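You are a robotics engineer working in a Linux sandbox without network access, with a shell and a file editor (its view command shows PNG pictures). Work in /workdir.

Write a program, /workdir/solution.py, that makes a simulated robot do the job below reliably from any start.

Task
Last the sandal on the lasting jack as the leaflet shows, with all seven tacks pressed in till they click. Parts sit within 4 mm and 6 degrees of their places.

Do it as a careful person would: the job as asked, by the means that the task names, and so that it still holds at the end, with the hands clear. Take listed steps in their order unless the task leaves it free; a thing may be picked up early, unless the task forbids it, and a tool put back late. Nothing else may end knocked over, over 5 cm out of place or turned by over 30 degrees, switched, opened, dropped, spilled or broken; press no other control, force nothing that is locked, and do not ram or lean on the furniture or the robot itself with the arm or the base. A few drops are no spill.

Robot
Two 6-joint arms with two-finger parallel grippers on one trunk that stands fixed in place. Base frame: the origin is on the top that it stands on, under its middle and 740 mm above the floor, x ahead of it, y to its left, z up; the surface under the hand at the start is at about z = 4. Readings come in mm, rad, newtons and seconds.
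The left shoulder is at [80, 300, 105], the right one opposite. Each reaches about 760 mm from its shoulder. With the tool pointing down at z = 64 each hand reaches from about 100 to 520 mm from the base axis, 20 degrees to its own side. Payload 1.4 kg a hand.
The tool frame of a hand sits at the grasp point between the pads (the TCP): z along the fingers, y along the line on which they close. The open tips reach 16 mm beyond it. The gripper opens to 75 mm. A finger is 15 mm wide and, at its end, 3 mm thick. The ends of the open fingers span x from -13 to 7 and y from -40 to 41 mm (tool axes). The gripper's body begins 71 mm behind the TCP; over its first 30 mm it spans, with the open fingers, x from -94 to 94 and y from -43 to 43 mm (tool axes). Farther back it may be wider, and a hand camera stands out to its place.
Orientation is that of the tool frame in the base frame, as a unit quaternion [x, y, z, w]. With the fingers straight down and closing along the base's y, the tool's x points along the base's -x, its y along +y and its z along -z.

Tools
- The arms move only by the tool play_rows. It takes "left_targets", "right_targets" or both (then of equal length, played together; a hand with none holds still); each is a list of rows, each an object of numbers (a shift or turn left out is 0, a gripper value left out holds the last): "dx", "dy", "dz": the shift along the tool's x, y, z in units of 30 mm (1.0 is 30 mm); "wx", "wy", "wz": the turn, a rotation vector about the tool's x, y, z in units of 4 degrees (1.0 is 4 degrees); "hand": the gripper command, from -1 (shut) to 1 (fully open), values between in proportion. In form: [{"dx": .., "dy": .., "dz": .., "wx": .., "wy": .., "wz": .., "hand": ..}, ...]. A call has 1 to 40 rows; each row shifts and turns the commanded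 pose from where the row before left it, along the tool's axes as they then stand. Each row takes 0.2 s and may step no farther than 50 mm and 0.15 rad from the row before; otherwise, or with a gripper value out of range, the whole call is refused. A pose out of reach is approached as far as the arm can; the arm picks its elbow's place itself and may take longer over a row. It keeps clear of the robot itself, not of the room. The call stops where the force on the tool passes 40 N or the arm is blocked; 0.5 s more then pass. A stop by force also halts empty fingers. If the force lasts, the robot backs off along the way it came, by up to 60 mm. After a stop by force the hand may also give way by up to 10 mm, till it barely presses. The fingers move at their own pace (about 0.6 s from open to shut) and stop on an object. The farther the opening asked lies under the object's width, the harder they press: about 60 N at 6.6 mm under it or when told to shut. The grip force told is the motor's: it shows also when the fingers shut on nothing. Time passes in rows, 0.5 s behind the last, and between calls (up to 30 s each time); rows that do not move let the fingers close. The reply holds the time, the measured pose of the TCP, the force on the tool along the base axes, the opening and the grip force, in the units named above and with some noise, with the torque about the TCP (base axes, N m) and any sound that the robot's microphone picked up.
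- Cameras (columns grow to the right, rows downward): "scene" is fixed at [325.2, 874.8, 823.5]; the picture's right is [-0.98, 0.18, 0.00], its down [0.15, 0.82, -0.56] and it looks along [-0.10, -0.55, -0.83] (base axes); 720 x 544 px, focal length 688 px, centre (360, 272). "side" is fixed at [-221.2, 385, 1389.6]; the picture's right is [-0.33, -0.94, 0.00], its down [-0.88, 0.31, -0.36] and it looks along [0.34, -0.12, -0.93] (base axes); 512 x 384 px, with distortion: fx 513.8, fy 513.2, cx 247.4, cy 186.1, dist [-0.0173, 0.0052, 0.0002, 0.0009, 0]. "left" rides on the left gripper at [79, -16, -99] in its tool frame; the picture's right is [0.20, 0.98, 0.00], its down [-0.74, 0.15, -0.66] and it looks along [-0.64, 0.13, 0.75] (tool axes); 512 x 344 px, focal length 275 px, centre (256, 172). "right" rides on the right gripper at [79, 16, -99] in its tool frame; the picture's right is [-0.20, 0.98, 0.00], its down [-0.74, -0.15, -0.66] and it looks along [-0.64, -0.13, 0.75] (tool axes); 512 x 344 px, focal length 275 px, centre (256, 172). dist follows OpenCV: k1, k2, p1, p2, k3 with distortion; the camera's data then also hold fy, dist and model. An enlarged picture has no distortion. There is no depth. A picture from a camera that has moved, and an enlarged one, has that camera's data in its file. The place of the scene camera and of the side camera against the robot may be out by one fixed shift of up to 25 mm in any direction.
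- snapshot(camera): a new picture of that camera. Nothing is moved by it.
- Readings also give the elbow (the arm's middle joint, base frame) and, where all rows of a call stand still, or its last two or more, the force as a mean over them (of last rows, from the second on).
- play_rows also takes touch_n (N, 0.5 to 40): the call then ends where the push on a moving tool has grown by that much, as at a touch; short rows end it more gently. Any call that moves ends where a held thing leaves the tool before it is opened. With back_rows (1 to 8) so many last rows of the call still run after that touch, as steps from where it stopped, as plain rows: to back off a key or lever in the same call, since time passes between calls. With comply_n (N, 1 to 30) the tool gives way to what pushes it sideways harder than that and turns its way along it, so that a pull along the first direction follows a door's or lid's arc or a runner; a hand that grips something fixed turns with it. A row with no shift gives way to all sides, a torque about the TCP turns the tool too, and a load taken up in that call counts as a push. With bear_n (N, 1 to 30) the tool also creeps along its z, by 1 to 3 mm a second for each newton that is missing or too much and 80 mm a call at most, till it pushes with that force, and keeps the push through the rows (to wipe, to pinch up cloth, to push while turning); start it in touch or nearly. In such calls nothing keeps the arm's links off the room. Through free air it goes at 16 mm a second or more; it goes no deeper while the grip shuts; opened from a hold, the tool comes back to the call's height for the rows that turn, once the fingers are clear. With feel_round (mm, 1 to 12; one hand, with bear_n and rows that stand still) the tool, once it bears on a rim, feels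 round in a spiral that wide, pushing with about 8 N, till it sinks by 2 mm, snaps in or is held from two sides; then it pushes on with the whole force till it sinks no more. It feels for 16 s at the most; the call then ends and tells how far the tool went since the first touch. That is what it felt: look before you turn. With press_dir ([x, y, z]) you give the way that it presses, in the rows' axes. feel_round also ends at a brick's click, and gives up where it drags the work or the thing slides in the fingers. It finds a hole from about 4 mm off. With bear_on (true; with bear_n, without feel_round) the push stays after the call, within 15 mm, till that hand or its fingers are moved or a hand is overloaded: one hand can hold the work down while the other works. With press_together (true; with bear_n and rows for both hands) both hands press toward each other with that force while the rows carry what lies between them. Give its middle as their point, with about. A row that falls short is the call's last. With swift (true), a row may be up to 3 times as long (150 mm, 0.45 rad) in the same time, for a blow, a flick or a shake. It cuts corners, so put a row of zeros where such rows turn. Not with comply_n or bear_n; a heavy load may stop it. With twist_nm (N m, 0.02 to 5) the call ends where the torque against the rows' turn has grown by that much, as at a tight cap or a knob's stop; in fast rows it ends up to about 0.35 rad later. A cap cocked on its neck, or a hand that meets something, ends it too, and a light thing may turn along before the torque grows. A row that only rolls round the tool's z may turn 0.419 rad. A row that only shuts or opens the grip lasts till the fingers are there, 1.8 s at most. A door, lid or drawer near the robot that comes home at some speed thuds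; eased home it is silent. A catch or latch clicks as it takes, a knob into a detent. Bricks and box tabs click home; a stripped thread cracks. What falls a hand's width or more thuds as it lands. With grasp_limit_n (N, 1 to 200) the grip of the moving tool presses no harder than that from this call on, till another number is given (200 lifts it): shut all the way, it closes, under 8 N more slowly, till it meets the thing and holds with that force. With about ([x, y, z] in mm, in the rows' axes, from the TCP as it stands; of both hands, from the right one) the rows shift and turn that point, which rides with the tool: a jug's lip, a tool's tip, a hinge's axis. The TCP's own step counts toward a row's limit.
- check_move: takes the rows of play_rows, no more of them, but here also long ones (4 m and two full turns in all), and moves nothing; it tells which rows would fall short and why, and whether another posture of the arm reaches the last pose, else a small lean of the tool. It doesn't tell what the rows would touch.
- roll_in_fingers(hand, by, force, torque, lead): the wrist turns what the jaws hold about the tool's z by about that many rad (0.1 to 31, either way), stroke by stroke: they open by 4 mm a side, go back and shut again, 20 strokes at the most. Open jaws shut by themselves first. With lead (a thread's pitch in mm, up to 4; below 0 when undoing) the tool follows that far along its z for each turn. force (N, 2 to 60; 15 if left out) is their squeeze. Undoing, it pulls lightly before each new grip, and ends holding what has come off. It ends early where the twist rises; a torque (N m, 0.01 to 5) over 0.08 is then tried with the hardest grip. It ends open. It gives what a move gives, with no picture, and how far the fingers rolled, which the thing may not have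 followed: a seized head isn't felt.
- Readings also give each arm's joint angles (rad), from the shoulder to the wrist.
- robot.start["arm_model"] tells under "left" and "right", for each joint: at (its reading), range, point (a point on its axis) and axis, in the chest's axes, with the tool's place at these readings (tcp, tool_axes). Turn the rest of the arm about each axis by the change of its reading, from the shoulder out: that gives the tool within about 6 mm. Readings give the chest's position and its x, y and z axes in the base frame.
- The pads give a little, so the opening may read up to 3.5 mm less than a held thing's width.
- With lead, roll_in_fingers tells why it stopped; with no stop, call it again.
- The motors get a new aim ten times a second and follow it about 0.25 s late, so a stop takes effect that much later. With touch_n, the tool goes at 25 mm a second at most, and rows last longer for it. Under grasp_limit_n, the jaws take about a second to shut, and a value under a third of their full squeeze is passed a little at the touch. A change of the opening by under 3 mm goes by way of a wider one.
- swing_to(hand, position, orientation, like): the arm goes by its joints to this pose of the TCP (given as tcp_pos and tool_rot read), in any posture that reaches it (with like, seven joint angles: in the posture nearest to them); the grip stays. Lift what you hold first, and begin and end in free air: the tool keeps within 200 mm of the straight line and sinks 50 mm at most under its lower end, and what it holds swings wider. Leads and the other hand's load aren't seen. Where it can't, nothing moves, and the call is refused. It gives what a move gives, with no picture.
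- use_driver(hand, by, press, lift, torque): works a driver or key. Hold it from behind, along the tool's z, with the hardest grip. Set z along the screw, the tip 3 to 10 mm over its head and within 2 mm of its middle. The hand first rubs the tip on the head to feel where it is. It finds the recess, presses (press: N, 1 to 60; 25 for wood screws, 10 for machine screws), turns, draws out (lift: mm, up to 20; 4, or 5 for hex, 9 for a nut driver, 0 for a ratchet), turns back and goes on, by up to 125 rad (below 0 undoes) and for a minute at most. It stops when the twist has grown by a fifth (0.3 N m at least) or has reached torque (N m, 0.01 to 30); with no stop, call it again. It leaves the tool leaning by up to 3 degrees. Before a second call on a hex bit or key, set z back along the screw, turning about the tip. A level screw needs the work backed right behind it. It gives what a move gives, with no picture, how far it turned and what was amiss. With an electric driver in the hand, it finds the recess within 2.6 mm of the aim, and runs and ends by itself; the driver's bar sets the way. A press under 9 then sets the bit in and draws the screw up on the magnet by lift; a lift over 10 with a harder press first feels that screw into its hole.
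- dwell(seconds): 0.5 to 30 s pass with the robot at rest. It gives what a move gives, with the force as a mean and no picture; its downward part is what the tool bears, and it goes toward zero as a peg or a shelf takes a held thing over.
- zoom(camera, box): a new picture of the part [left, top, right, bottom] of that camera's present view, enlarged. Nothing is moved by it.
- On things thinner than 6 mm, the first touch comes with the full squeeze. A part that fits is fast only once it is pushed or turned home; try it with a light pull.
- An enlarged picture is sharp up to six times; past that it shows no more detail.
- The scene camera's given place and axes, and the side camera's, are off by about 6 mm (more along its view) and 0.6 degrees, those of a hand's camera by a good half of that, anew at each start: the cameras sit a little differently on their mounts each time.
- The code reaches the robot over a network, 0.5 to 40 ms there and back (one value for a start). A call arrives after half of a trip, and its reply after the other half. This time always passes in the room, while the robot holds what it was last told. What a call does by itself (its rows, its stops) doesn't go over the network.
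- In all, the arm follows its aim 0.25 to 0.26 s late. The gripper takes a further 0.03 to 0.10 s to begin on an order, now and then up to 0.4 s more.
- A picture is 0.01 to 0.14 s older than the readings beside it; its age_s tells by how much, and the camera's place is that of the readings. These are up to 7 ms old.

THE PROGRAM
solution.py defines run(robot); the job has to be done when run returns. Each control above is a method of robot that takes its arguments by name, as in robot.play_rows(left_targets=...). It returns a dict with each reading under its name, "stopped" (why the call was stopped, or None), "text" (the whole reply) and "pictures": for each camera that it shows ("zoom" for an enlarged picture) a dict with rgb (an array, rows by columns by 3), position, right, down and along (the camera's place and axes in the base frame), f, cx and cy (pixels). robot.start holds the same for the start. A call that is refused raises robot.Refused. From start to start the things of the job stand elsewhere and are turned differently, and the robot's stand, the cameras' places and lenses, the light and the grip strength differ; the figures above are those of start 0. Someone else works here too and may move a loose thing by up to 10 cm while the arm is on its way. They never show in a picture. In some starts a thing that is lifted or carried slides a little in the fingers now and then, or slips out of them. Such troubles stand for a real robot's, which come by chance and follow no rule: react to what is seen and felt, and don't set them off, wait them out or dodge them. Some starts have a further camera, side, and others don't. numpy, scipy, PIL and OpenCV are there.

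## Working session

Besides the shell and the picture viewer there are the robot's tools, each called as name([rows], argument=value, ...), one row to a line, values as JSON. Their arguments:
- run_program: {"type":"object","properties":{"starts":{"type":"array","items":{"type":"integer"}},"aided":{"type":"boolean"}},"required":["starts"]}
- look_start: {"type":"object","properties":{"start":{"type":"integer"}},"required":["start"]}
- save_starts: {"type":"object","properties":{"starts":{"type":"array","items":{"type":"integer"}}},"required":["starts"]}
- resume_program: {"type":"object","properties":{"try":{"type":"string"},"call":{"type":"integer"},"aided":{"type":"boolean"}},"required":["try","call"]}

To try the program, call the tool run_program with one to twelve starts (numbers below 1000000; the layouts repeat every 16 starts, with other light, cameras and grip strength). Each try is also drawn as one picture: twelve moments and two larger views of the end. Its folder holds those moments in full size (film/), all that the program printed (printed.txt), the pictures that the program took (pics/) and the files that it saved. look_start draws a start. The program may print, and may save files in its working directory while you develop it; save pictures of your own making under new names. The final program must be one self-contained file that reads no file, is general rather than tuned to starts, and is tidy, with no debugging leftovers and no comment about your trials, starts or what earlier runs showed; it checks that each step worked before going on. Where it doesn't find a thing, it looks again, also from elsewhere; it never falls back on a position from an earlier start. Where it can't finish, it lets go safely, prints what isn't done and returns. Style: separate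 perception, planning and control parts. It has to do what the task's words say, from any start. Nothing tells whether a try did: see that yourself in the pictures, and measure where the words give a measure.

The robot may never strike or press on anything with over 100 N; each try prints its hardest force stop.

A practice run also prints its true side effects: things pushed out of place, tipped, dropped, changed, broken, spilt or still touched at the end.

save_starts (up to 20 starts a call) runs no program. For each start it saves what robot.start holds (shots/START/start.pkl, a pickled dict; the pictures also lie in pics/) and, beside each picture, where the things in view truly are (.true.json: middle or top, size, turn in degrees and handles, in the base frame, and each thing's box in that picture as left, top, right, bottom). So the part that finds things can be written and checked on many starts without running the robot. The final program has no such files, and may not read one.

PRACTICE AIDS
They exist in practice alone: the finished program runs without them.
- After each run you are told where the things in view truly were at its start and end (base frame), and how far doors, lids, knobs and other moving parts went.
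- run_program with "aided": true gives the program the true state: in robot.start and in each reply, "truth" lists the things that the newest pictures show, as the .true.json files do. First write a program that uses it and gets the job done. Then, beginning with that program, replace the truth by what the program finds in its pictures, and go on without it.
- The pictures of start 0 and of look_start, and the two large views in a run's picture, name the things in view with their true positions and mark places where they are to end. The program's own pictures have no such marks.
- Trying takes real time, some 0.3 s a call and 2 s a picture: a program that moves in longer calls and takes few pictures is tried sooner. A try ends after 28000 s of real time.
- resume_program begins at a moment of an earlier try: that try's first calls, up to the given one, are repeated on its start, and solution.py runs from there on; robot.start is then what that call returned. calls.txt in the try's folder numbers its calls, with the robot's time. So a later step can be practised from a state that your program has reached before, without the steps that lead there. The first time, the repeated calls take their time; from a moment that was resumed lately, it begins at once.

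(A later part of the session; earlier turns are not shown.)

resume_program(try="027_start2", call=200)

```text
start 2: the program ran to its end; ended at 365 s after 27 calls; force stops 0; side effects: none; picture: runs/028_start2/film.png
truly, at the start (base frame, mm): flat-soled last middle [423.0, 127.0, 56.0], turned -90.0 degrees; punched insole middle [413.0, -143.0, 15.0], turned -90.0 degrees; short shank middle [499.0, -163.0, 1.0], turned -156.0 degrees; pink vamp strap middle [367.0, 88.0, 17.0], turned 22.0 degrees; glitter toe band middle [125.0, -108.0, 16.0], turned 66.0 degrees; gold heel piece middle [145.0, 32.0, 14.0], turned -105.0 degrees; lasting tack middle [346.0, -87.0, 6.0], turned 18.0 degrees; lasting tack middle [210.0, -99.0, 6.0], turned 26.0 degrees; lasting tack middle [181.0, 302.0, 6.0], turned -167.0 degrees; lasting tack middle [510.0, 169.0, 6.0], turned -107.0 degrees; lasting tack middle [518.0, -29.0, 6.0], turned 117.0 degrees; lasting tack middle [189.0, 106.0, 6.0], turned 90.0 degrees; lasting tack middle [332.0, 315.0, 6.0], turned -172.0 degrees; jewel stud middle [438.0, -394.0, 22.0], turned 0.0 degrees; bent shank middle [258.0, -372.0, 35.0], turned 0.0 degrees; tall silver strap middle [470.0, -462.0, 34.0], turned 0.0 degrees
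truly, at the end (base frame, mm): flat-soled last middle [278.0, -28.0, 103.0], turned -90.0 degrees; punched insole middle [278.0, -28.0, 137.0], turned -90.0 degrees; short shank middle [278.0, -1.0, 140.0], turned -90.0 degrees; pink vamp strap middle [278.0, -56.0, 114.0], turned -92.0 degrees; glitter toe band middle [125.0, -108.0, 16.0], turned 66.0 degrees; gold heel piece middle [145.0, 32.0, 14.0], turned -105.0 degrees; lasting tack middle [210.0, -99.0, 6.0], turned 26.0 degrees; lasting tack middle [181.0, 302.0, 6.0], turned -167.0 degrees; lasting tack middle [510.0, 169.0, 6.0], turned -107.0 degrees; lasting tack middle [518.0, -29.0, 6.0], turned 117.0 degrees; lasting tack middle [189.0, 106.0, 6.0], turned 90.0 degrees; lasting tack middle [114.0, 120.0, 6.0], turned -100.0 degrees; tall silver strap middle [470.0, -462.0, 34.0], turned 0.0 degrees; padded heel pin middle [498.0, -546.0, 33.0], turned 0.0 degrees; jewel stud middle [438.0, -394.0, 22.0], turned 0.0 degrees; left footbed middle [311.0, -454.0, 33.0], turned 0.0 degrees
 route, route)]), opening)
    ~~~~~~~~~~~^^^^^^^^^^^^^^^^^^^^^^^^^^^^^^^^^^^^^^^^^^^^^^^^^^^^^^^^^^^^^^^^^^^^^^^^^^^^^^^^^^^^^^^^^^^^^^^^^^^^^^^^^^^^^
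  File "solution.py", line 2115, in follow
    self.play(self.kin.forward(np.array(commands)), opening)
    ~~~~~~~~~^^^^^^^^^^^^^^^^^^^^^^^^^^^^^^^^^^^^^^^^^^^^^^^
  File "solution.py", line 2095, in play
    raise Trouble(f"the {self.name} arm was stopped: {reply['stopped']}")
<run_path>.Trouble: the left arm was stopped: stopped in row 4 (left hand): the arm was blocked (arm near the robot's body); the commanded pose is now the measured one
```

```bash
cd /workdir; X='settle\|found \|blind\|touch ' ./lg 028 70 | cut -c1-170
```

```text
/workdir/runs/028_start2
 200 0s| tack costs [np.float64(1.0), None, None, np.float64(1.0), np.float64(1.2), None, None]
 200 0s| PICK tack left width 11.9 open 35.9 cost 0.31 [0.09 -0.6 -0.79]
 203 331s| refit tack 0.91 1 [-2.3 0.2 -1.7] [-1.7 -2.3 0.6] [-0.6 -0.1 0.4]
 205 332s| refit tack 0.87 2 [0.2 0 -0.4] [-0.4 0.2 -0] [0 -0.3 0.7]
 211 339s| shut tack 10.6 56.3 for 11.9 [2.1 -5.9 -2.9] [1.3 0.2 2.2]
 213 341s| in hand tack 0.86 0.79 [-1.6 1.4 0.9] [0.2 -0.8 6.1]
 213 341s| LAY tack [111.32 118.51 5.93]
 221 360s| refit tack 0.87 1 [-2.7 1.2 0.6] [0.6 0.3 2.9] [0.4 -0.1 -0]
 221 360s| PICK tack left width 11.9 open 35.9 cost 0.31 [0.58 -0.21 -0.79]
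 223 361s| refit tack 0.91 0.84 [0.8 -0.1 -1.1] [-1.1 0.2 -0.8] [0.5 -0.2 -0.1]
 225 362s| refit tack 0.63 1.64 [0 -0.5 -1.2] [-1.2 -0.4 -0.2] [0.2 0.5 -0.1]
 227 365s| TEXT ['stops so far: 1', "stopped in row 4 (left hand): the arm was blocked (arm near the robot's body); the commanded pose is now the measured one"]
 227 365s| Traceback (most recent call last):
<run_path>.Trouble: the left arm was stopped: stopped in row 4 (left hand): the arm was blocked (arm near the robot's body); the commanded pose is now the measured one

 227 365s| CHECKPOINT end
 227 365s| real 137.05026865005493
```

```bash
cd /workdir; ls; wc -l src/*.py
```

```text
build.py
dev.py
devwrap.py
exp
fitk.py
fitk2.py
lg
m2_fing.pkl
m2_heel.pkl
m2_ins.pkl
m2_last.pkl
m2_toe.pkl
m2_vamp.pkl
m_bench.py
m_fing.py
m_heel.py
m_ins.py
m_jack.py
m_last.pkl
m_last.py
m_last2.py
m_strap.py
m_strap2.py
m_tack.py
m_toe.pkl
m_vamp.pkl
mont.py
ov
pics
runs
sfm.py
shots
solution.py
src
start0
sub.py
sv
t_a.py
t_cal.py
t_ident.py
t_search.py
truth.py
   184 src/a_geom.py
    96 src/b0_mesh.py
   138 src/b1_parts.py
   129 src/b2_grasps.py
   287 src/c1_calib.py
   192 src/c2_fit.py
   281 src/c3_search.py
   171 src/d1_room.py
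   514 src/d2_transfer.py
   237 src/e_arm.py
   120 src/f_look.py
   148 src/g_hands.py
   250 src/h_job.py
  2747 total
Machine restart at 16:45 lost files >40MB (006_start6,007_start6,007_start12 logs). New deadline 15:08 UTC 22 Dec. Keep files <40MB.
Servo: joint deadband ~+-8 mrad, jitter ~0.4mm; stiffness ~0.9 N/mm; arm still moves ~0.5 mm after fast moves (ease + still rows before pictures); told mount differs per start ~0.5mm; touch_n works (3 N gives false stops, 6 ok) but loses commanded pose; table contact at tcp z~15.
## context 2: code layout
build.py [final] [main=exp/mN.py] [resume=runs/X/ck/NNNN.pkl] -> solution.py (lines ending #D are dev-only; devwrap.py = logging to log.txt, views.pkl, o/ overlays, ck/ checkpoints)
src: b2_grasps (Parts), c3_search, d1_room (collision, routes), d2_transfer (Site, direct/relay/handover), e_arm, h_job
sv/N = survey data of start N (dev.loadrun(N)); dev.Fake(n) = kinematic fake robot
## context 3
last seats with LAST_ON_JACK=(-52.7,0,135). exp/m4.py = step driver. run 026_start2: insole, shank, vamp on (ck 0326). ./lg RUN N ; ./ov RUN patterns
```

```bash
cd /workdir; cat src/h_job.py
```

```text
# ======================================================================
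# Control: bringing a held thing to its place, by sight
# ======================================================================

class Mounting:
    """A held thing on its way onto the jack or the last (the base). The other arm watches from the side.

    Poses of the thing, and the focus (the points that matter most once it is in place), are in the base's frame.
    """

    def __init__(self, job, work, place, focus, border):
        self.job, self.scene, self.work, self.thing, self.arm = job, job.scene, work, work.arm.held, work.arm
        self.shape, self.base = self.scene.base_for(self.thing)
        self.way = inv(self.base) @ work.way
        self.focus, self.border, self.views, self.offsets = np.array(focus, float), border, [], {}
        self.own = apply(inv(self.way[-1] if place is None else place), focus)
        self.along = X if self.thing.part in SLIDING else Z

    def tool(self, T):
        """The tool pose that gives the thing this pose on the base."""
        return self.base @ T @ inv(self.arm.in_hand)

    def miss(self, T):
        """How far the thing's points of the focus are from where the pose T puts them."""
        return apply(inv(self.base) @ self.thing.pose, self.own) - apply(T, self.own)

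    def look(self, arm):
        return arm.look(np.r_[apply(self.base, self.focus), apply(self.thing.pose, self.own)], self.border)

    def measure_afresh(self, reach, goal):
        """Measures from the sides that tell most, for a thing that is next lined up at the goal.

        These pictures are kept till the thing touches something, since one side alone tells little of depth.
        """
        watcher, views = self.arm.partner, []
        tools = np.array([self.arm.pose, self.tool(goal), self.tool(self.way[-1])])
        focus = apply(self.base @ goal, self.own)
        for q in plan_watch(self.scene, watcher, (self.shape, self.base), focus, tools, self.base[:3, :3] @ self.along):
            if joint_span(q, watcher.q) > 1:
                offset = self.offsets.get(watcher.hand.stand, np.eye(4))
                self.job.go(watcher, q, OPEN)
                self.offsets[watcher.hand.stand] = offset
            views.append(self.look(watcher))
        self.views = views + [self.look(self.arm)]
        self.fit([self.views], reach)

    def measure(self, reach=3):
        fresh = [self.look(arm) for arm in (self.arm.partner, self.arm) if not arm.parked]
        self.fit([self.views + fresh, fresh], reach)

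    def fit(self, choices, reach):
        """Updates the poses of the base and of the thing in the fingers; they may be off by about reach (mm)."""
        arm, name, found = self.arm, self.thing.part.name, []
        for views, reach in ((choices[0], reach), (choices[-1], reach + 6)):
            loose, offsets = 1 if self.views else reach / 9, dict(self.offsets)
            base = Body(self.shape, self.base, (1 if self.views else 0.2) * np.array([4, 4, 3, 0.012, 0.012, 0.03]))
            held = Body(self.thing.part.mesh, arm.in_hand, loose * np.array([4, 1.5, 4, 0.05, 0.15, 0.05]), arm.name)
            base, held = fit_shapes([base, held], views, reach, samples=450, offsets=offsets)
            say("  measured %d %.2f %.2f | %.2f %.2f" % (len(views), base.support, base.seen, held.support, held.seen), "base", (apply(inv(self.base) @ base.pose, self.focus) - self.focus).mean(0).round(1), (rotvec(inv(self.base) @ base.pose) / DEG).round(1), "held", (apply(held.pose, self.own) - apply(arm.in_hand, self.own)).mean(0).round(1), (rotvec(held.pose @ inv(arm.in_hand)) / DEG).round(1), base.slips.get(arm.partner.hand.stand))  #D
            for view in choices[-1]:  #D
                draw("m", view, [(self.shape, base.drawn[view]), (self.thing.part.mesh, held.drawn[view])])  #D
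            found.append((base.support + held.support - 0.1 * len(found), base, held, offsets))
            if min(base.support, held.support) > 0.6:
                break
        _, base, held, self.offsets = max(found, key=lambda fit: fit[0])
        if held.support < 0.45:
            raise Trouble(f"the {name} is not held as it should be")
        if base.support < 0.45:
            raise Trouble(f"the place for the {name} is not where it was")
        self.base = base.pose
        arm.hold(self.thing, held.pose)
        if self.thing.part is not LAST:
            self.scene.move_assembly(base.pose)

    def come_near(self):
        self.job.reach(self.arm, self.tool(self.way[0]))
        self.measure_afresh(8, self.way[1])

    def line_up(self, T, within=0.5):
        """Moves the thing freely to a pose, and corrects it by sight."""
        self.arm.move([self.tool(T)], 8)
        for _ in range(3):
            self.settle(T, within)
            if self.views:
                self.measure()
            else:
                self.measure_afresh(4, T)
            miss = self.miss(T)
            say("  lined up", miss.round(1).tolist())  #D
            if np.linalg.norm(miss - 0.7 * np.outer(miss @ self.along, self.along), axis=1).max() < 1.6 * within:
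                return
        self.settle(T, within)

    def settle(self, T, within):
        self.arm.settle(self.tool(T), apply(self.arm.in_hand, self.own.mean(0)), within, self.base[:3, :3] @ self.along)

    def go_on(self, poses, step=4):
        """Moves the thing on through poses, where it may touch. Returns how far it stays from the last one."""
        self.arm.move([self.tool(T) for T in poses], step, free=False)
        self.views = []
        say("  short", self.miss(poses[-1]).round(1).tolist(), (rotvec(inv(self.base @ poses[-1]) @ self.thing.pose) / DEG).round(1), self.arm.force)  #D
        return self.miss(poses[-1]).mean(0)

    def thread(self, above, depth, circles=(0.8, 1.4, 2.0)):
        """Lowers the thing from a pose by a depth at which holes and pins have met.

        Where it is held up, it feels round in circles; if that fails, it is lifted and tried again a little aside.
        """
        inside = shifted(above, -depth * Z)
        for aside in np.r_[[0 * Z, 0 * Z], 1.2 * compass(4)]:
            self.line_up(shifted(above, aside))
            short = self.go_on([shifted(inside, aside)])
            for radius in circles:
                if short[2] > 1.7:
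                    short = self.go_on(shifted(inside, aside + radius * compass(8)[np.r_[0:8, 0]]), 1.0)
            self.measure()
            miss = self.miss(inside)
            say("  threaded", miss.round(1).tolist())  #D
            if miss[:, 2].max() < 2.2 and np.linalg.norm(miss[:, :2], axis=1).max() < 3:
                return
        raise Trouble(f"the {self.thing.part.name} does not go on")

    def release(self, rest):
        """Lets go of the thing, which is to settle in the pose rest. Returns the pose in which it is then seen."""
        guesses = [rest, inv(self.base) @ self.thing.pose]
        self.job.let_go(self.arm, self.work)
        self.thing.pose, self.border = self.base @ rest, self.border + 10
        views = [self.look(arm) for arm in (self.arm.partner, self.arm) if not arm.parked]
        return self.job.inspect(self.thing, views, guesses, self.offsets)


# ======================================================================
# The job
# ======================================================================

def laid_flat(T, z):
    return pose([T[0, 3], T[1, 3], z], rot(Z * math.atan2(T[1, 0], T[0, 0])))


class Job(Handling):
    def inspect(self, thing, views, guesses, offsets):
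        """Measures a thing on the jack or the last, together with what it is on. Returns its pose there."""
        part, (shape, base), found = thing.part, self.scene.base_for(thing), []
        for reach, guess in itertools.product((3.5, 9), guesses):
            bodies = [Body(shape, base, (1.5, 1.5, 1, 0.01, 0.01, 0.02)),
                      Body(part.mesh, base @ guess, reach * np.array([0.8, 0.8, 0.8, 0.012, 0.012, 0.012]))]
            under, fit = fit_shapes(bodies, views, reach, samples=450, offsets=dict(offsets))
            say("  inspected %.2f %.2f | %.2f %.2f" % (under.support, under.seen, fit.support, fit.seen), dpose(under.pose, fit.pose))  #D
            found.append((under.support + fit.support - 0.03 * len(found), under, fit))
            if min(under.support, fit.support) > 0.72:
                break
        _, under, fit = max(found, key=lambda fit: fit[0])
        for view in views:  #D
            draw("i", view, [(shape, under.drawn[view]), (part.mesh, fit.drawn[view])])  #D
        if fit.support < 0.45:
            self.seek_again(thing)
            raise Trouble(f"the {part.name} has not stayed where it was put")
        if part is not LAST:
            self.scene.move_assembly(under.pose)
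        thing.pose = fit.pose
        return inv(under.pose) @ fit.pose

    def mount_last(self):
        last = self.scene.thing(LAST)
        work = self.fetch(last, goal_site(self.scene, last, pose()))
        checkpoint(self, "last held")  #D
        mounting = Mounting(self, work, None, [(-19.5, 0, 61), (19.5, 0, 61)], 75)
        mounting.come_near()
        mounting.thread(mounting.way[1], 10, ())
        for z in (17, 6, 0):
            mounting.go_on([shifted(LAST_ON_JACK, z * Z)])
        mounting.release(LAST_ON_JACK)
        last.placed = True

    def mount_sheet(self, part):
        thing = self.scene.thing(part)
        work = self.fetch(thing, goal_site(self.scene, thing, PLACES[part]))
        checkpoint(self, part.name + " held")  #D
        mounting = Mounting(self, work, None, [(x, 0, 8) for x in PINS], 60 if part is INSOLE_PART else 35)
        mounting.come_near()
        mounting.thread(mounting.way[1], 8)
        mounting.release(laid_flat(mounting.way[-1], PLACES[part][2, 3]))
        thing.pose, thing.placed = self.scene.thing(LAST).pose @ PLACES[part], True

    def hang(self, thing):
        """Slides a strap or the heel piece onto the last, as far as the hold allows."""
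        place = PLACES[thing.part]
        work = self.fetch(thing, goal_site(self.scene, thing, place))
        checkpoint(self, thing.part.name + " held")  #D
        mounting = Mounting(self, work, place, [(x, y, TAB_TOP) for x, y in HOLES[thing.part.name][:2]], 45)
        say("  way", mounting.way[:, :3, 3].round(1).tolist())  #D
        mounting.come_near()
        mounting.line_up(mounting.way[1], 0.7)
        mounting.go_on(mounting.way[2:], 6)
        mounting.measure()
        return mounting.release(laid_flat(inv(mounting.base) @ thing.pose, TAB_TOP))

    def slide_home(self, thing):
        """Takes a strap or the heel piece where it hangs on the last, and slides it to its place."""
        place = PLACES[thing.part]
        plan = plan_direct(self.arms, *slide_sites(self.scene, thing, place))
        if plan is None:
            raise Trouble(f"no hand can slide the {thing.part.name} home")
        _, take, work = plan
        if not self.close_on(thing, take):
            self.let_go(take.arm, take)
            raise Trouble(f"the {thing.part.name} is not held as it should be")
        mounting = Mounting(self, work, place, [(x, y, TAB_TOP) for x, y in HOLES[thing.part.name][:2]], 45)
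        mounting.measure_afresh(5, place)
        for T in mounting.way[:-1]:
            mounting.go_on([shifted(T, 1.3 * Z)], 6)
        mounting.along = Z
        mounting.line_up(shifted(place, 1.0 * Z))
        return mounting.release(laid_flat(inv(mounting.base) @ thing.pose, TAB_TOP))

    def fetch_tack(self, place):
        tacks = [t for t in self.scene.things if t.part is TACK and not t.placed]
        goal = goal_site(self.scene, tacks[0], place)
        plans = [plan_direct(self.arms, pick_site(self.scene, tack), goal) for tack in tacks]
        say("  tack costs", [plan and round(plan[0], 1) for plan in plans])  #D
        return self.fetch(tacks[np.argmin([plan[0] if plan else np.inf for plan in plans])], goal)

    def drive_tack(self, hole):
        place = pose([*hole, TAB_TOP if hole[1] else INSOLE])
        work = self.fetch_tack(place)
        checkpoint(self, "tack held")  #D
        arm, tack = work.arm, work.arm.held
        mounting = Mounting(self, work, None, [apply(place, -TACK_PIN * Z)], 34)
        mounting.come_near()
        mounting.thread(mounting.way[1], 11.5)
        checkpoint(self, "tack threaded")  #D
        for force in (0, 5, 10, 15, 20, 25, 30):
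            arm.press(mounting.tool(mounting.way[-1]), arm.in_hand[:3, 3], -force * Z)
            say("  pressed", force, mounting.miss(mounting.way[-1]).round(1), arm.force, arm.sounds)  #D
            if arm.sounds:
                break
        arm.sounds = []
        mounting.measure()
        say("  pressed", mounting.miss(mounting.way[-1]).round(1))  #D
        mounting.release(mounting.way[-1])
        tack.pose, tack.placed = self.scene.thing(LAST).pose @ place, True

    def mount_strap(self, part):
        thing = self.scene.thing(part)
        self.hang(thing)
        checkpoint(self, part.name + " hung")  #D
        seen = self.slide_home(thing)
        thing.pose, thing.placed = self.scene.thing(LAST).pose @ laid_flat(seen, TAB_TOP), True
```

```bash
cd /workdir; cat src/e_arm.py src/g_hands.py
```

```text
# ======================================================================
# Control: one arm with its gripper and its camera
# ======================================================================

class Trouble(Exception):
    """A step did not go as planned."""


def eased(length):
    """The shares of a way at which its rows end; the length is given in longest rows."""
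    for count in itertools.count(1):
        k = np.arange(count)
        pace = np.minimum(np.minimum((k + 1) / 2.2, ((count - k) / 3.6) ** 1.6), 1)
        if pace.sum() >= length:
            return np.cumsum(pace) / pace.sum()


class Arm:
    """Poses and joint angles are the true ones, by the calibration, unless they are called readings."""

    STIFFNESS = np.array([80, 80, 80, 10, 10, 10.0])        # N m / rad
    FRICTION = np.array([2.6, 5.5, 5.5, 4.5, 2.8, 2.7]) / 1000      # rad by which a moving joint trails
    STICTION = np.array([6, 10, 12, 10, 10, 8]) / 1000              # and by which a resting one may stick
    PARK = np.array([-0.5, 0.1, 1.4, 1.0, 1.57, 0])

    def __init__(self, robot, name):
        self.robot, self.name = robot, name
        self.kin = Kinematics(robot.start["arm_model"][name], np.round(np.array(robot.start["chest position"]) / 5) * 5)
        self.heading, self.bias, self.stand, self.held, self.in_hand = np.zeros(6), np.zeros(6), 0, None, None
        self.grasp = self.partner = None
        self.lens, self.mounts, self.sounds = robot.start["pictures"][name], [], []
        self.read(robot.start)
        self.command, self.parked = self.kin.forward(self.q_read), False
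        self.calibration = Calibration(self.kin, inv(self.reading) @ told_pose(self.lens))
        self.balls = hand_balls(np.sign(self.calibration.told_mount[1, 3]))

    def read(self, reply):
        self.reading = pose(reply[self.name + "_tcp_pos"], Rotation.from_quat(reply[self.name + "_tool_rot"]).as_matrix())
        self.q_read = self.kin.inverse(self.kin.level @ self.reading)
        self.opening, self.force = reply[self.name + "_opening"], np.array(reply[self.name + "_ft_force"])

    @property
    def q(self):
        return self.q_read + self.calibration.error(self.q_read, self.heading)

    @property
    def pose(self):
        return self.kin.forward(self.q)

    @property
    def camera(self):
        return self.pose @ self.calibration.mount()

    def learn_camera(self, views):
        """Takes the camera's told mount and its colour cast from all its pictures so far."""
        mounts = np.array(self.mounts)
        self.calibration.told_mount = pose(mounts[:, :3, 3].mean(0), Rotation.from_matrix(mounts[:, :3, :3]).mean().as_matrix())
        self.calibration.bench_hue = bench_hue(views)
        for view in views:
            view.update()

    def level(self, change):
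        self.kin.level, self.command = change @ self.kin.level, change @ self.command

    def margin(self, q):
        return self.kin.margin(q - self.calibration.values[:6])

    def hold(self, thing, in_hand=None):
        self.held, self.in_hand = thing, in_hand
        if thing:
            thing.pose = self.pose @ in_hand

    def give(self, q, force, point):
        """By how much the joints' commands must lead for a force (N) on the world at a point of the tool."""
        points, axes, tool = self.kin.joint_lines(q)
        return np.cross(axes, apply(tool, point) - points) @ force / 1000 / self.STIFFNESS

    def carrying(self, q):
        if not self.held or self.held.part is not LAST:
            return 0
        return self.give(q, LAST_WEIGHT * Z, apply(self.in_hand, LAST_BALANCE))

    def play(self, commands, opening=None, **options):
        """Plays commanded poses as rows."""
        rows = []
        for T in commands:
            step = inv(self.command) @ T
            values = np.r_[step[:3, 3] / 30, rotvec(step) / (4 * DEG)]
            rows.append(dict(zip(("dx", "dy", "dz", "wx", "wy", "wz"), map(float, values))))
            self.command = T
        if opening is not None:
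            rows[0]["hand"] = float(np.clip(2 * opening / OPEN - 1, -1, 1))
        self.stand, self.parked = self.stand + 1, False
        for first in range(0, len(rows), 40):
            reply = self.robot.play_rows(**{self.name + "_targets": rows[first:first + 40]}, **options)
            self.read(reply)
            self.partner.read(reply)
            self.sounds += [line for line in reply["text"].splitlines() if "sound" in line or "click" in line]
            if reply["stopped"]:
                self.command = self.kin.forward(self.q_read)
                raise Trouble(f"the {self.name} arm was stopped: {reply['stopped']}")

    def follow(self, path, opening=None, press=None, free=True):
        """Goes through postures, one a row. Each joint's command leads by what its friction and its load take.

        press adds a lead for each row. Only a free arm learns from where it comes to rest.
        """
        q, start, heading, commands = self.q, self.q_read, self.heading, []
        lead = self.kin.inverse(self.command) - self.q_read - self.carrying(q) - self.bias
        lead = np.clip(lead, -self.STICTION, self.STICTION)
        for k, target in enumerate(path):
            way = np.sign(target - q) * (np.abs(target - q) > 0.0005)
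            lead = np.where(way == 0, lead, way * np.maximum(way * lead, self.FRICTION))
            q, heading = np.where(way == 0, q, target), np.where(way == 0, heading, way)
            reading = q - self.calibration.error(q, heading)
            commands.append(reading + lead + self.bias + self.carrying(q) + (0 if press is None else press[k]))
        servo = dict(arm=self.name, before=self.q_read, old=self.kin.inverse(self.command), commands=np.array(commands), target=path[-1] - self.calibration.error(path[-1], heading), bias=self.bias, carrying=self.carrying(q), free=free, press=press)  #D
        before = start if len(path) < 3 else reading - 0.01 * heading
        self.heading = self.heading if len(path) < 3 else heading
        try:
            self.play(self.kin.forward(np.array(commands)), opening)
        finally:
            self.heading = np.clip(self.heading + (self.q_read - before) / self.calibration.PLAY[0], -1, 1)
            if self.held:
                self.held.pose = self.pose @ self.in_hand
        keep_servo(dict(servo, after=self.q_read))  #D
        if free:
            lead, moved = commands[-1] - self.q_read - self.carrying(q), self.q_read - start
            trust = np.where(np.abs(moved).max() > 0.1, 0.6, 0.3) * (moved * heading > 0.002)
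            self.bias = self.bias + trust * (lead - heading * self.FRICTION - self.bias)
            self.bias = np.clip(self.bias, lead - self.STICTION, lead + self.STICTION).clip(-0.06, 0.06)

    def paced(self, postures, step):
        """Rows along a fine chain of postures that start and end gently."""
        if np.isnan(postures).any() or self.margin(postures[1:]).min() < min(self.margin(postures[0]), 0) - 0.01:
            raise Trouble(f"the {self.name} arm cannot reach that far")
        tools = self.kin.forward(postures)
        gaps = np.array([gap(a, b) for a, b in zip(tools, tools[1:])])
        run = np.r_[0, np.cumsum(np.max(gaps / [step, min(0.125, step / 180)], 1) + 1e-9)]
        marks = eased(run[-1]) * run[-1]
        return np.column_stack([np.interp(marks, run, joint) for joint in postures.T])

    def travel(self, route, opening=None):
        step = 26 if self.held and self.held.part is LAST else 43
        self.follow(np.concatenate([self.paced(np.linspace(a, b, 30), step) for a, b in zip([self.q] + route, route)]), opening)

    def line(self, poses, step):
        poses = [self.pose] + list(poses)
        fine = [blend(a, b, share) for a, b in zip(poses, poses[1:]) for share in np.arange(6) / 6] + poses[-1:]
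        return self.paced(self.kin.inverse(np.array(fine)), step)

    def move(self, poses, step=14, opening=None, free=True):
        """Moves the tool in straight lines through poses."""
        self.follow(self.line(poses, step), opening, free=free)

    def settle(self, T, point=(0, 0, 8), within=0.5, along=Z, tries=8):
        """Nudges the arm till a point of the tool is where the pose T puts it; along one direction it may be farther off.

        The joints stick and slip, so each nudge uses only the few that promise the least scatter.
        """
        weights = np.eye(3) - 0.7 * np.outer(along, along)
        for attempt in range(tries):
            q, now = self.q, self.pose
            miss = np.r_[weights @ (apply(T, point) - apply(now, point)), 25 * rotvec(T @ inv(now))]
            say("    settle", miss.round(1))  #D
            if np.linalg.norm(miss) > 4 or np.linalg.norm(miss[3:]) > 0.8:
                self.move([T], 8)
            elif np.linalg.norm(miss[:3]) < within * (1 + attempt / 10):
                break
            else:
                points, axes, _ = self.kin.joint_lines(q)
                levers, best = np.c_[np.cross(axes, apply(now, point) - points) @ weights, 25 * axes], (np.inf, 0)
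                for joints in (list(c) for n in (1, 2, 3) for c in itertools.combinations(range(6), n)):
                    turns = np.zeros(6)
                    turns[joints] = np.linalg.lstsq(levers[joints].T, miss, rcond=None)[0]
                    cost = ((turns @ levers - miss) ** 2).sum() + ((0.0016 * levers[joints]) ** 2).sum() + 200 * turns @ turns
                    best = (cost, turns) if cost < best[0] else best
                self.follow([q + best[1]])

    def grip(self, opening, force=200):
        self.play([self.command], opening, grasp_limit_n=force)

    def touch_down(self, direction, expected, most=8.0):
        """Creeps along a direction till the tool is held up, about the expected distance on. Returns how far it went."""
        start, ahead = self.pose, expected + 1.5
        while True:
            self.move([shifted(start, ahead * direction)], 4, free=False)
            gone = np.dot(self.pose[:3, 3] - start[:3, 3], direction)
            say("  touch", round(ahead, 1), round(gone, 1), self.force)  #D
            if ahead - gone > 1.4 or ahead > expected + most:
                return gone
            ahead += 2.0

    def press(self, T, point, force):
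        """Pushes a point of the tool toward where the pose T puts it, and with a force (N) beyond."""
        path = self.line([T], 4)
        path = np.r_[path, path[-1:]]
        self.follow(path, press=np.outer(np.linspace(0.5, 1, len(path)), self.give(path[-1], force, point)), free=False)

    def relax(self):
        """Takes away what the command leads by, so that the tool presses on nothing."""
        self.play([self.kin.forward(self.q_read + self.bias + self.carrying(self.q))])

    def look(self, points=None, border=6.0):
        """A picture, enlarged so that it just holds these points with a border (mm) around them."""
        width, height = self.lens["rgb"].shape[1::-1]
        span = width
        if points is not None:
            seen = apply(inv(self.camera), points)
            depth = np.maximum(seen[:, 2:], 30)
            pixels = self.lens["f"] * seen[:, :2] / depth + [self.lens["cx"], self.lens["cy"]]
            margin = self.lens["f"] * border / depth
            low, high = np.maximum((pixels - margin).min(0), 0), np.minimum((pixels + margin).max(0), [width, height])
            span = max(((high - low) * [1, width / height]).max(), width / 6)
        if span > 0.85 * width:
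            picture = self.robot.snapshot(camera=self.name)["pictures"][self.name]
        else:
            size = np.array([span, span * height / width])
            corner = np.clip((low + high - size) / 2, 0, [width, height] - size)
            picture = self.robot.zoom(camera=self.name, box=[float(v) for v in np.r_[corner, corner + size]])["pictures"]["zoom"]
        self.mounts.append(inv(self.reading) @ told_pose(picture))
        view = View(picture, self.calibration, self.heading, self.hand, self.beside)
        keep_view(self, view)  #D
        return view

    @property
    def hand(self):
        return Hand(self.name, (self.name, self.stand), self.pose, self.opening, self.held and (self.held.part.mesh, self.in_hand))

    @property
    def beside(self):
        return None if self.partner.parked else self.partner.hand

    def viewpoint(self, q):
        return Viewpoint(self.lens, self.calibration.mount(), self.hand._replace(tool=self.kin.forward(q)), self.beside)


# ======================================================================
# Control: taking things up, changing the hold, and bringing them to their places
# ======================================================================

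class Handling(Lookout):
    def forget(self, thing):
        """Takes a thing that is not where it should be out of the scene."""
        self.scene.things.remove(thing)
        self.views = []

    def refit(self, thing, views, reach):
        """Updates the pose of a thing that is not in the hand which took the pictures."""
        leaning = all(abs(np.dot(rest[2, :3], thing.pose[2, :3])) < 0.995 for rest in thing.part.rests) and thing.part is not TACK
        tilt = 0.06 if leaning else 0.015
        fit = fit_shape(thing.part.mesh, thing.pose, views, reach, (8, 8, 2.5, tilt, tilt, 0.15), self.scene.blockers(thing))
        say("  refit", thing.part.name, round(fit.support, 2), round(fit.seen, 2), (thing.part.middle(fit.pose) - thing.middle).round(1), dpose(thing.pose, fit.pose))  #D
        draw("refit", views[-1], [(thing.part.mesh, fit.pose)])  #D
        if fit.support < 0.45 or fit.seen < min(0.15, 6 / thing.part.radius) or shade(thing.part, fit.pose, views[-1]) < -0.3:
            return False
        thing.pose = fit.pose
        return True

    def seek_again(self, thing):
        """Looks for a thing around where it was."""
        self.views = []
        fit = self.examine(thing.part, thing.middle, [thing.pose], [thing])
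        twin = any(t.part is thing.part and np.linalg.norm(t.middle - t.part.middle(fit.pose)) < 9 for t in self.scene.lying([thing]))
        if fit.merit > 0.68 and not twin:
            thing.pose = fit.pose
        else:
            self.scene.things.remove(thing)

    def feel_in_hand(self, arm, views, reach):
        """Updates the pose of the held thing in the fingers."""
        part = arm.held.part
        fit = fit_shape(part.mesh, arm.in_hand, views, reach, (3, 0.7, 3, 0.04, 0.12, 0.04), holder=arm.name)
        say("  in hand", part.name, round(fit.support, 2), round(fit.seen, 2), dpose(arm.in_hand @ pose(inv(arm.in_hand)[:3, 3]), fit.pose @ pose(inv(arm.in_hand)[:3, 3])))  #D
        draw("inhand", views[-1], [(part.mesh, views[-1].hand.tool @ fit.pose)])  #D
        if fit.support < 0.4:
            return False
        arm.hold(arm.held, fit.pose)
        return True

    def close_on(self, thing, work):
        """Brings the open hand to a thing, by sight, and shuts it. Returns whether the fingers hold something."""
        arm, grasp, views = work.arm, work.grasp, []
        planned = thing.pose = work.way[-1]
        for back, reach in ((45, 8), (16, 3)):
            tool = shifted(thing.pose @ grasp.pose, -back * work.direction)
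            if views:
                arm.move([tool])
            else:
                self.reach(arm, tool, work.opening)
            views.append(arm.look(apply(thing.pose, thing.part.corners), reach + 4))
            if not self.refit(thing, views, reach):
                arm.move([shifted(arm.pose, (back - 46) * work.direction)])
                self.seek_again(thing)
                raise Trouble(f"the {thing.part.name} is not where it was")
        if thing.part is TACK:
            thing.pose = spun_like(thing.pose, planned)
        tool = thing.pose @ grasp.pose
        above = shifted(tool, -2.5 * grasp.touching * work.direction)
        arm.move([above], 7)
        arm.settle(above, within=0.8, along=0 * Z, tries=4)
        if grasp.touching:
            arm.touch_down(work.direction, 2.5)
        arm.grip(0, 60 if thing.part in (LAST, TACK) else 25)
        self.views = []
        in_hand = inv(arm.pose) @ thing.pose
        say("  shut", thing.part.name, arm.opening, _STATE["reply"][arm.name + "_gripper_force"], "for", round(grasp.width, 1), dpose(tool, arm.pose))  #D
        arm.grasp = grasp
        arm.hold(thing, squeezed(in_hand, inv(grasp.pose)))
        return grasp.width - 5.5 < arm.opening < grasp.width * 1.1 + 3

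    def pick(self, thing, work):
        arm = work.arm
        say("PICK", thing.part.name, arm.name, "width %.1f open %.1f cost %.2f" % (work.grasp.width, work.opening, work.cost), (work.way[-1] @ work.grasp.pose)[:3, 2])  #D
        if self.close_on(thing, work):
            start = arm.pose
            arm.move([shifted(start, T[:3, 3] - work.way[-1][:3, 3]) for T in work.way[-2::-1]], 10)
            if self.feel_in_hand(arm, [arm.look(apply(thing.pose, thing.part.corners))], 4):
                return
            arm.move([shifted(start, 2 * Z)], 10, free=False)
        self.let_go(arm, work)
        self.seek_again(thing)
        raise Trouble(f"the {thing.part.name} is not held as it should be")

    def let_go(self, arm, work):
        """Opens the hand and draws it back."""
        arm.hold(None)
        arm.relax()
        arm.grip(work.opening)
        arm.move([shifted(arm.pose, -45 * work.direction)], 12)

    def lay_down(self, work):
        arm, thing = work.arm, work.arm.held
        say("LAY", thing.part.name, work.way[-1][:3, 3])  #D
        self.reach(arm, work.way[0] @ inv(arm.in_hand))
        arm.move([shifted(work.way[-1], 4 * Z) @ inv(arm.in_hand)], 10)
        arm.touch_down(-Z, 4)
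        self.let_go(arm, work)
        thing.pose, self.views = work.way[-1], []
        if not self.refit(thing, [arm.look(apply(thing.pose, thing.part.corners), 12)], 8):
            self.seek_again(thing)

    def hand_over(self, giver, T, goal):
        """Holds the thing up in the pose T, and has the other hand take it with a grasp that works at the goal."""
        thing, taker = giver.held, giver.partner
        say("HAND OVER", thing.part.name, T[:3, 3])  #D
        self.reach(giver, T @ inv(giver.in_hand))
        site = handover_site(self.scene, thing.part, thing.pose, giver, giver.q, giver.grasp, self.scene.hard_clouds([thing]))
        plan = plan_direct([taker], site, goal)
        if plan is None:
            raise Trouble(f"the {taker.name} hand cannot get at the {thing.part.name}")
        if not self.close_on(thing, plan[1]):
            self.let_go(taker, plan[1])
            giver.hold(thing, giver.in_hand)
            raise Trouble(f"the {taker.name} hand has missed the {thing.part.name}")
        self.let_go(giver, Work(giver, giver.grasp, None, thing.pose[:3, :3] @ giver.grasp.approach, giver.grasp.width + 12, 0))
        self.park(giver)
        self.feel_in_hand(taker, [taker.look(apply(thing.pose, thing.part.corners))], 5)

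    def fetch(self, thing, goal):
        """Gets a thing into a hand, with a hold that works at the goal. Returns the work to be done there."""
        for _ in range(7):
            if thing not in self.scene.things:
                raise Trouble(f"the {thing.part.name} is lost")
            arm = next((arm for arm in self.arms if arm.held is thing), None)
            if arm is None:
                work = plan_pick(self.scene, thing, goal)
                if work is None:
                    raise Trouble(f"no hand can get at the {thing.part.name}")
                self.pick(thing, work)
                continue
            hold = Work(arm, arm.grasp._replace(pose=inv(arm.in_hand), cost=0), None, None, None, 0)
            work = goal.work(arm, hold.grasp)
            if work:
                return work
            change = plan_change_of_hold(self.scene, thing, [hold], goal) or plan_relay(self.scene, thing, [hold], None)
            if change is None:
                raise Trouble(f"there is no room to lay the {thing.part.name} down")
            if isinstance(change[2], Work):
                self.lay_down(change[2])
            else:
                self.hand_over(arm, change[2], goal)
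        raise Trouble(f"no hold on the {thing.part.name} suits its place")
```

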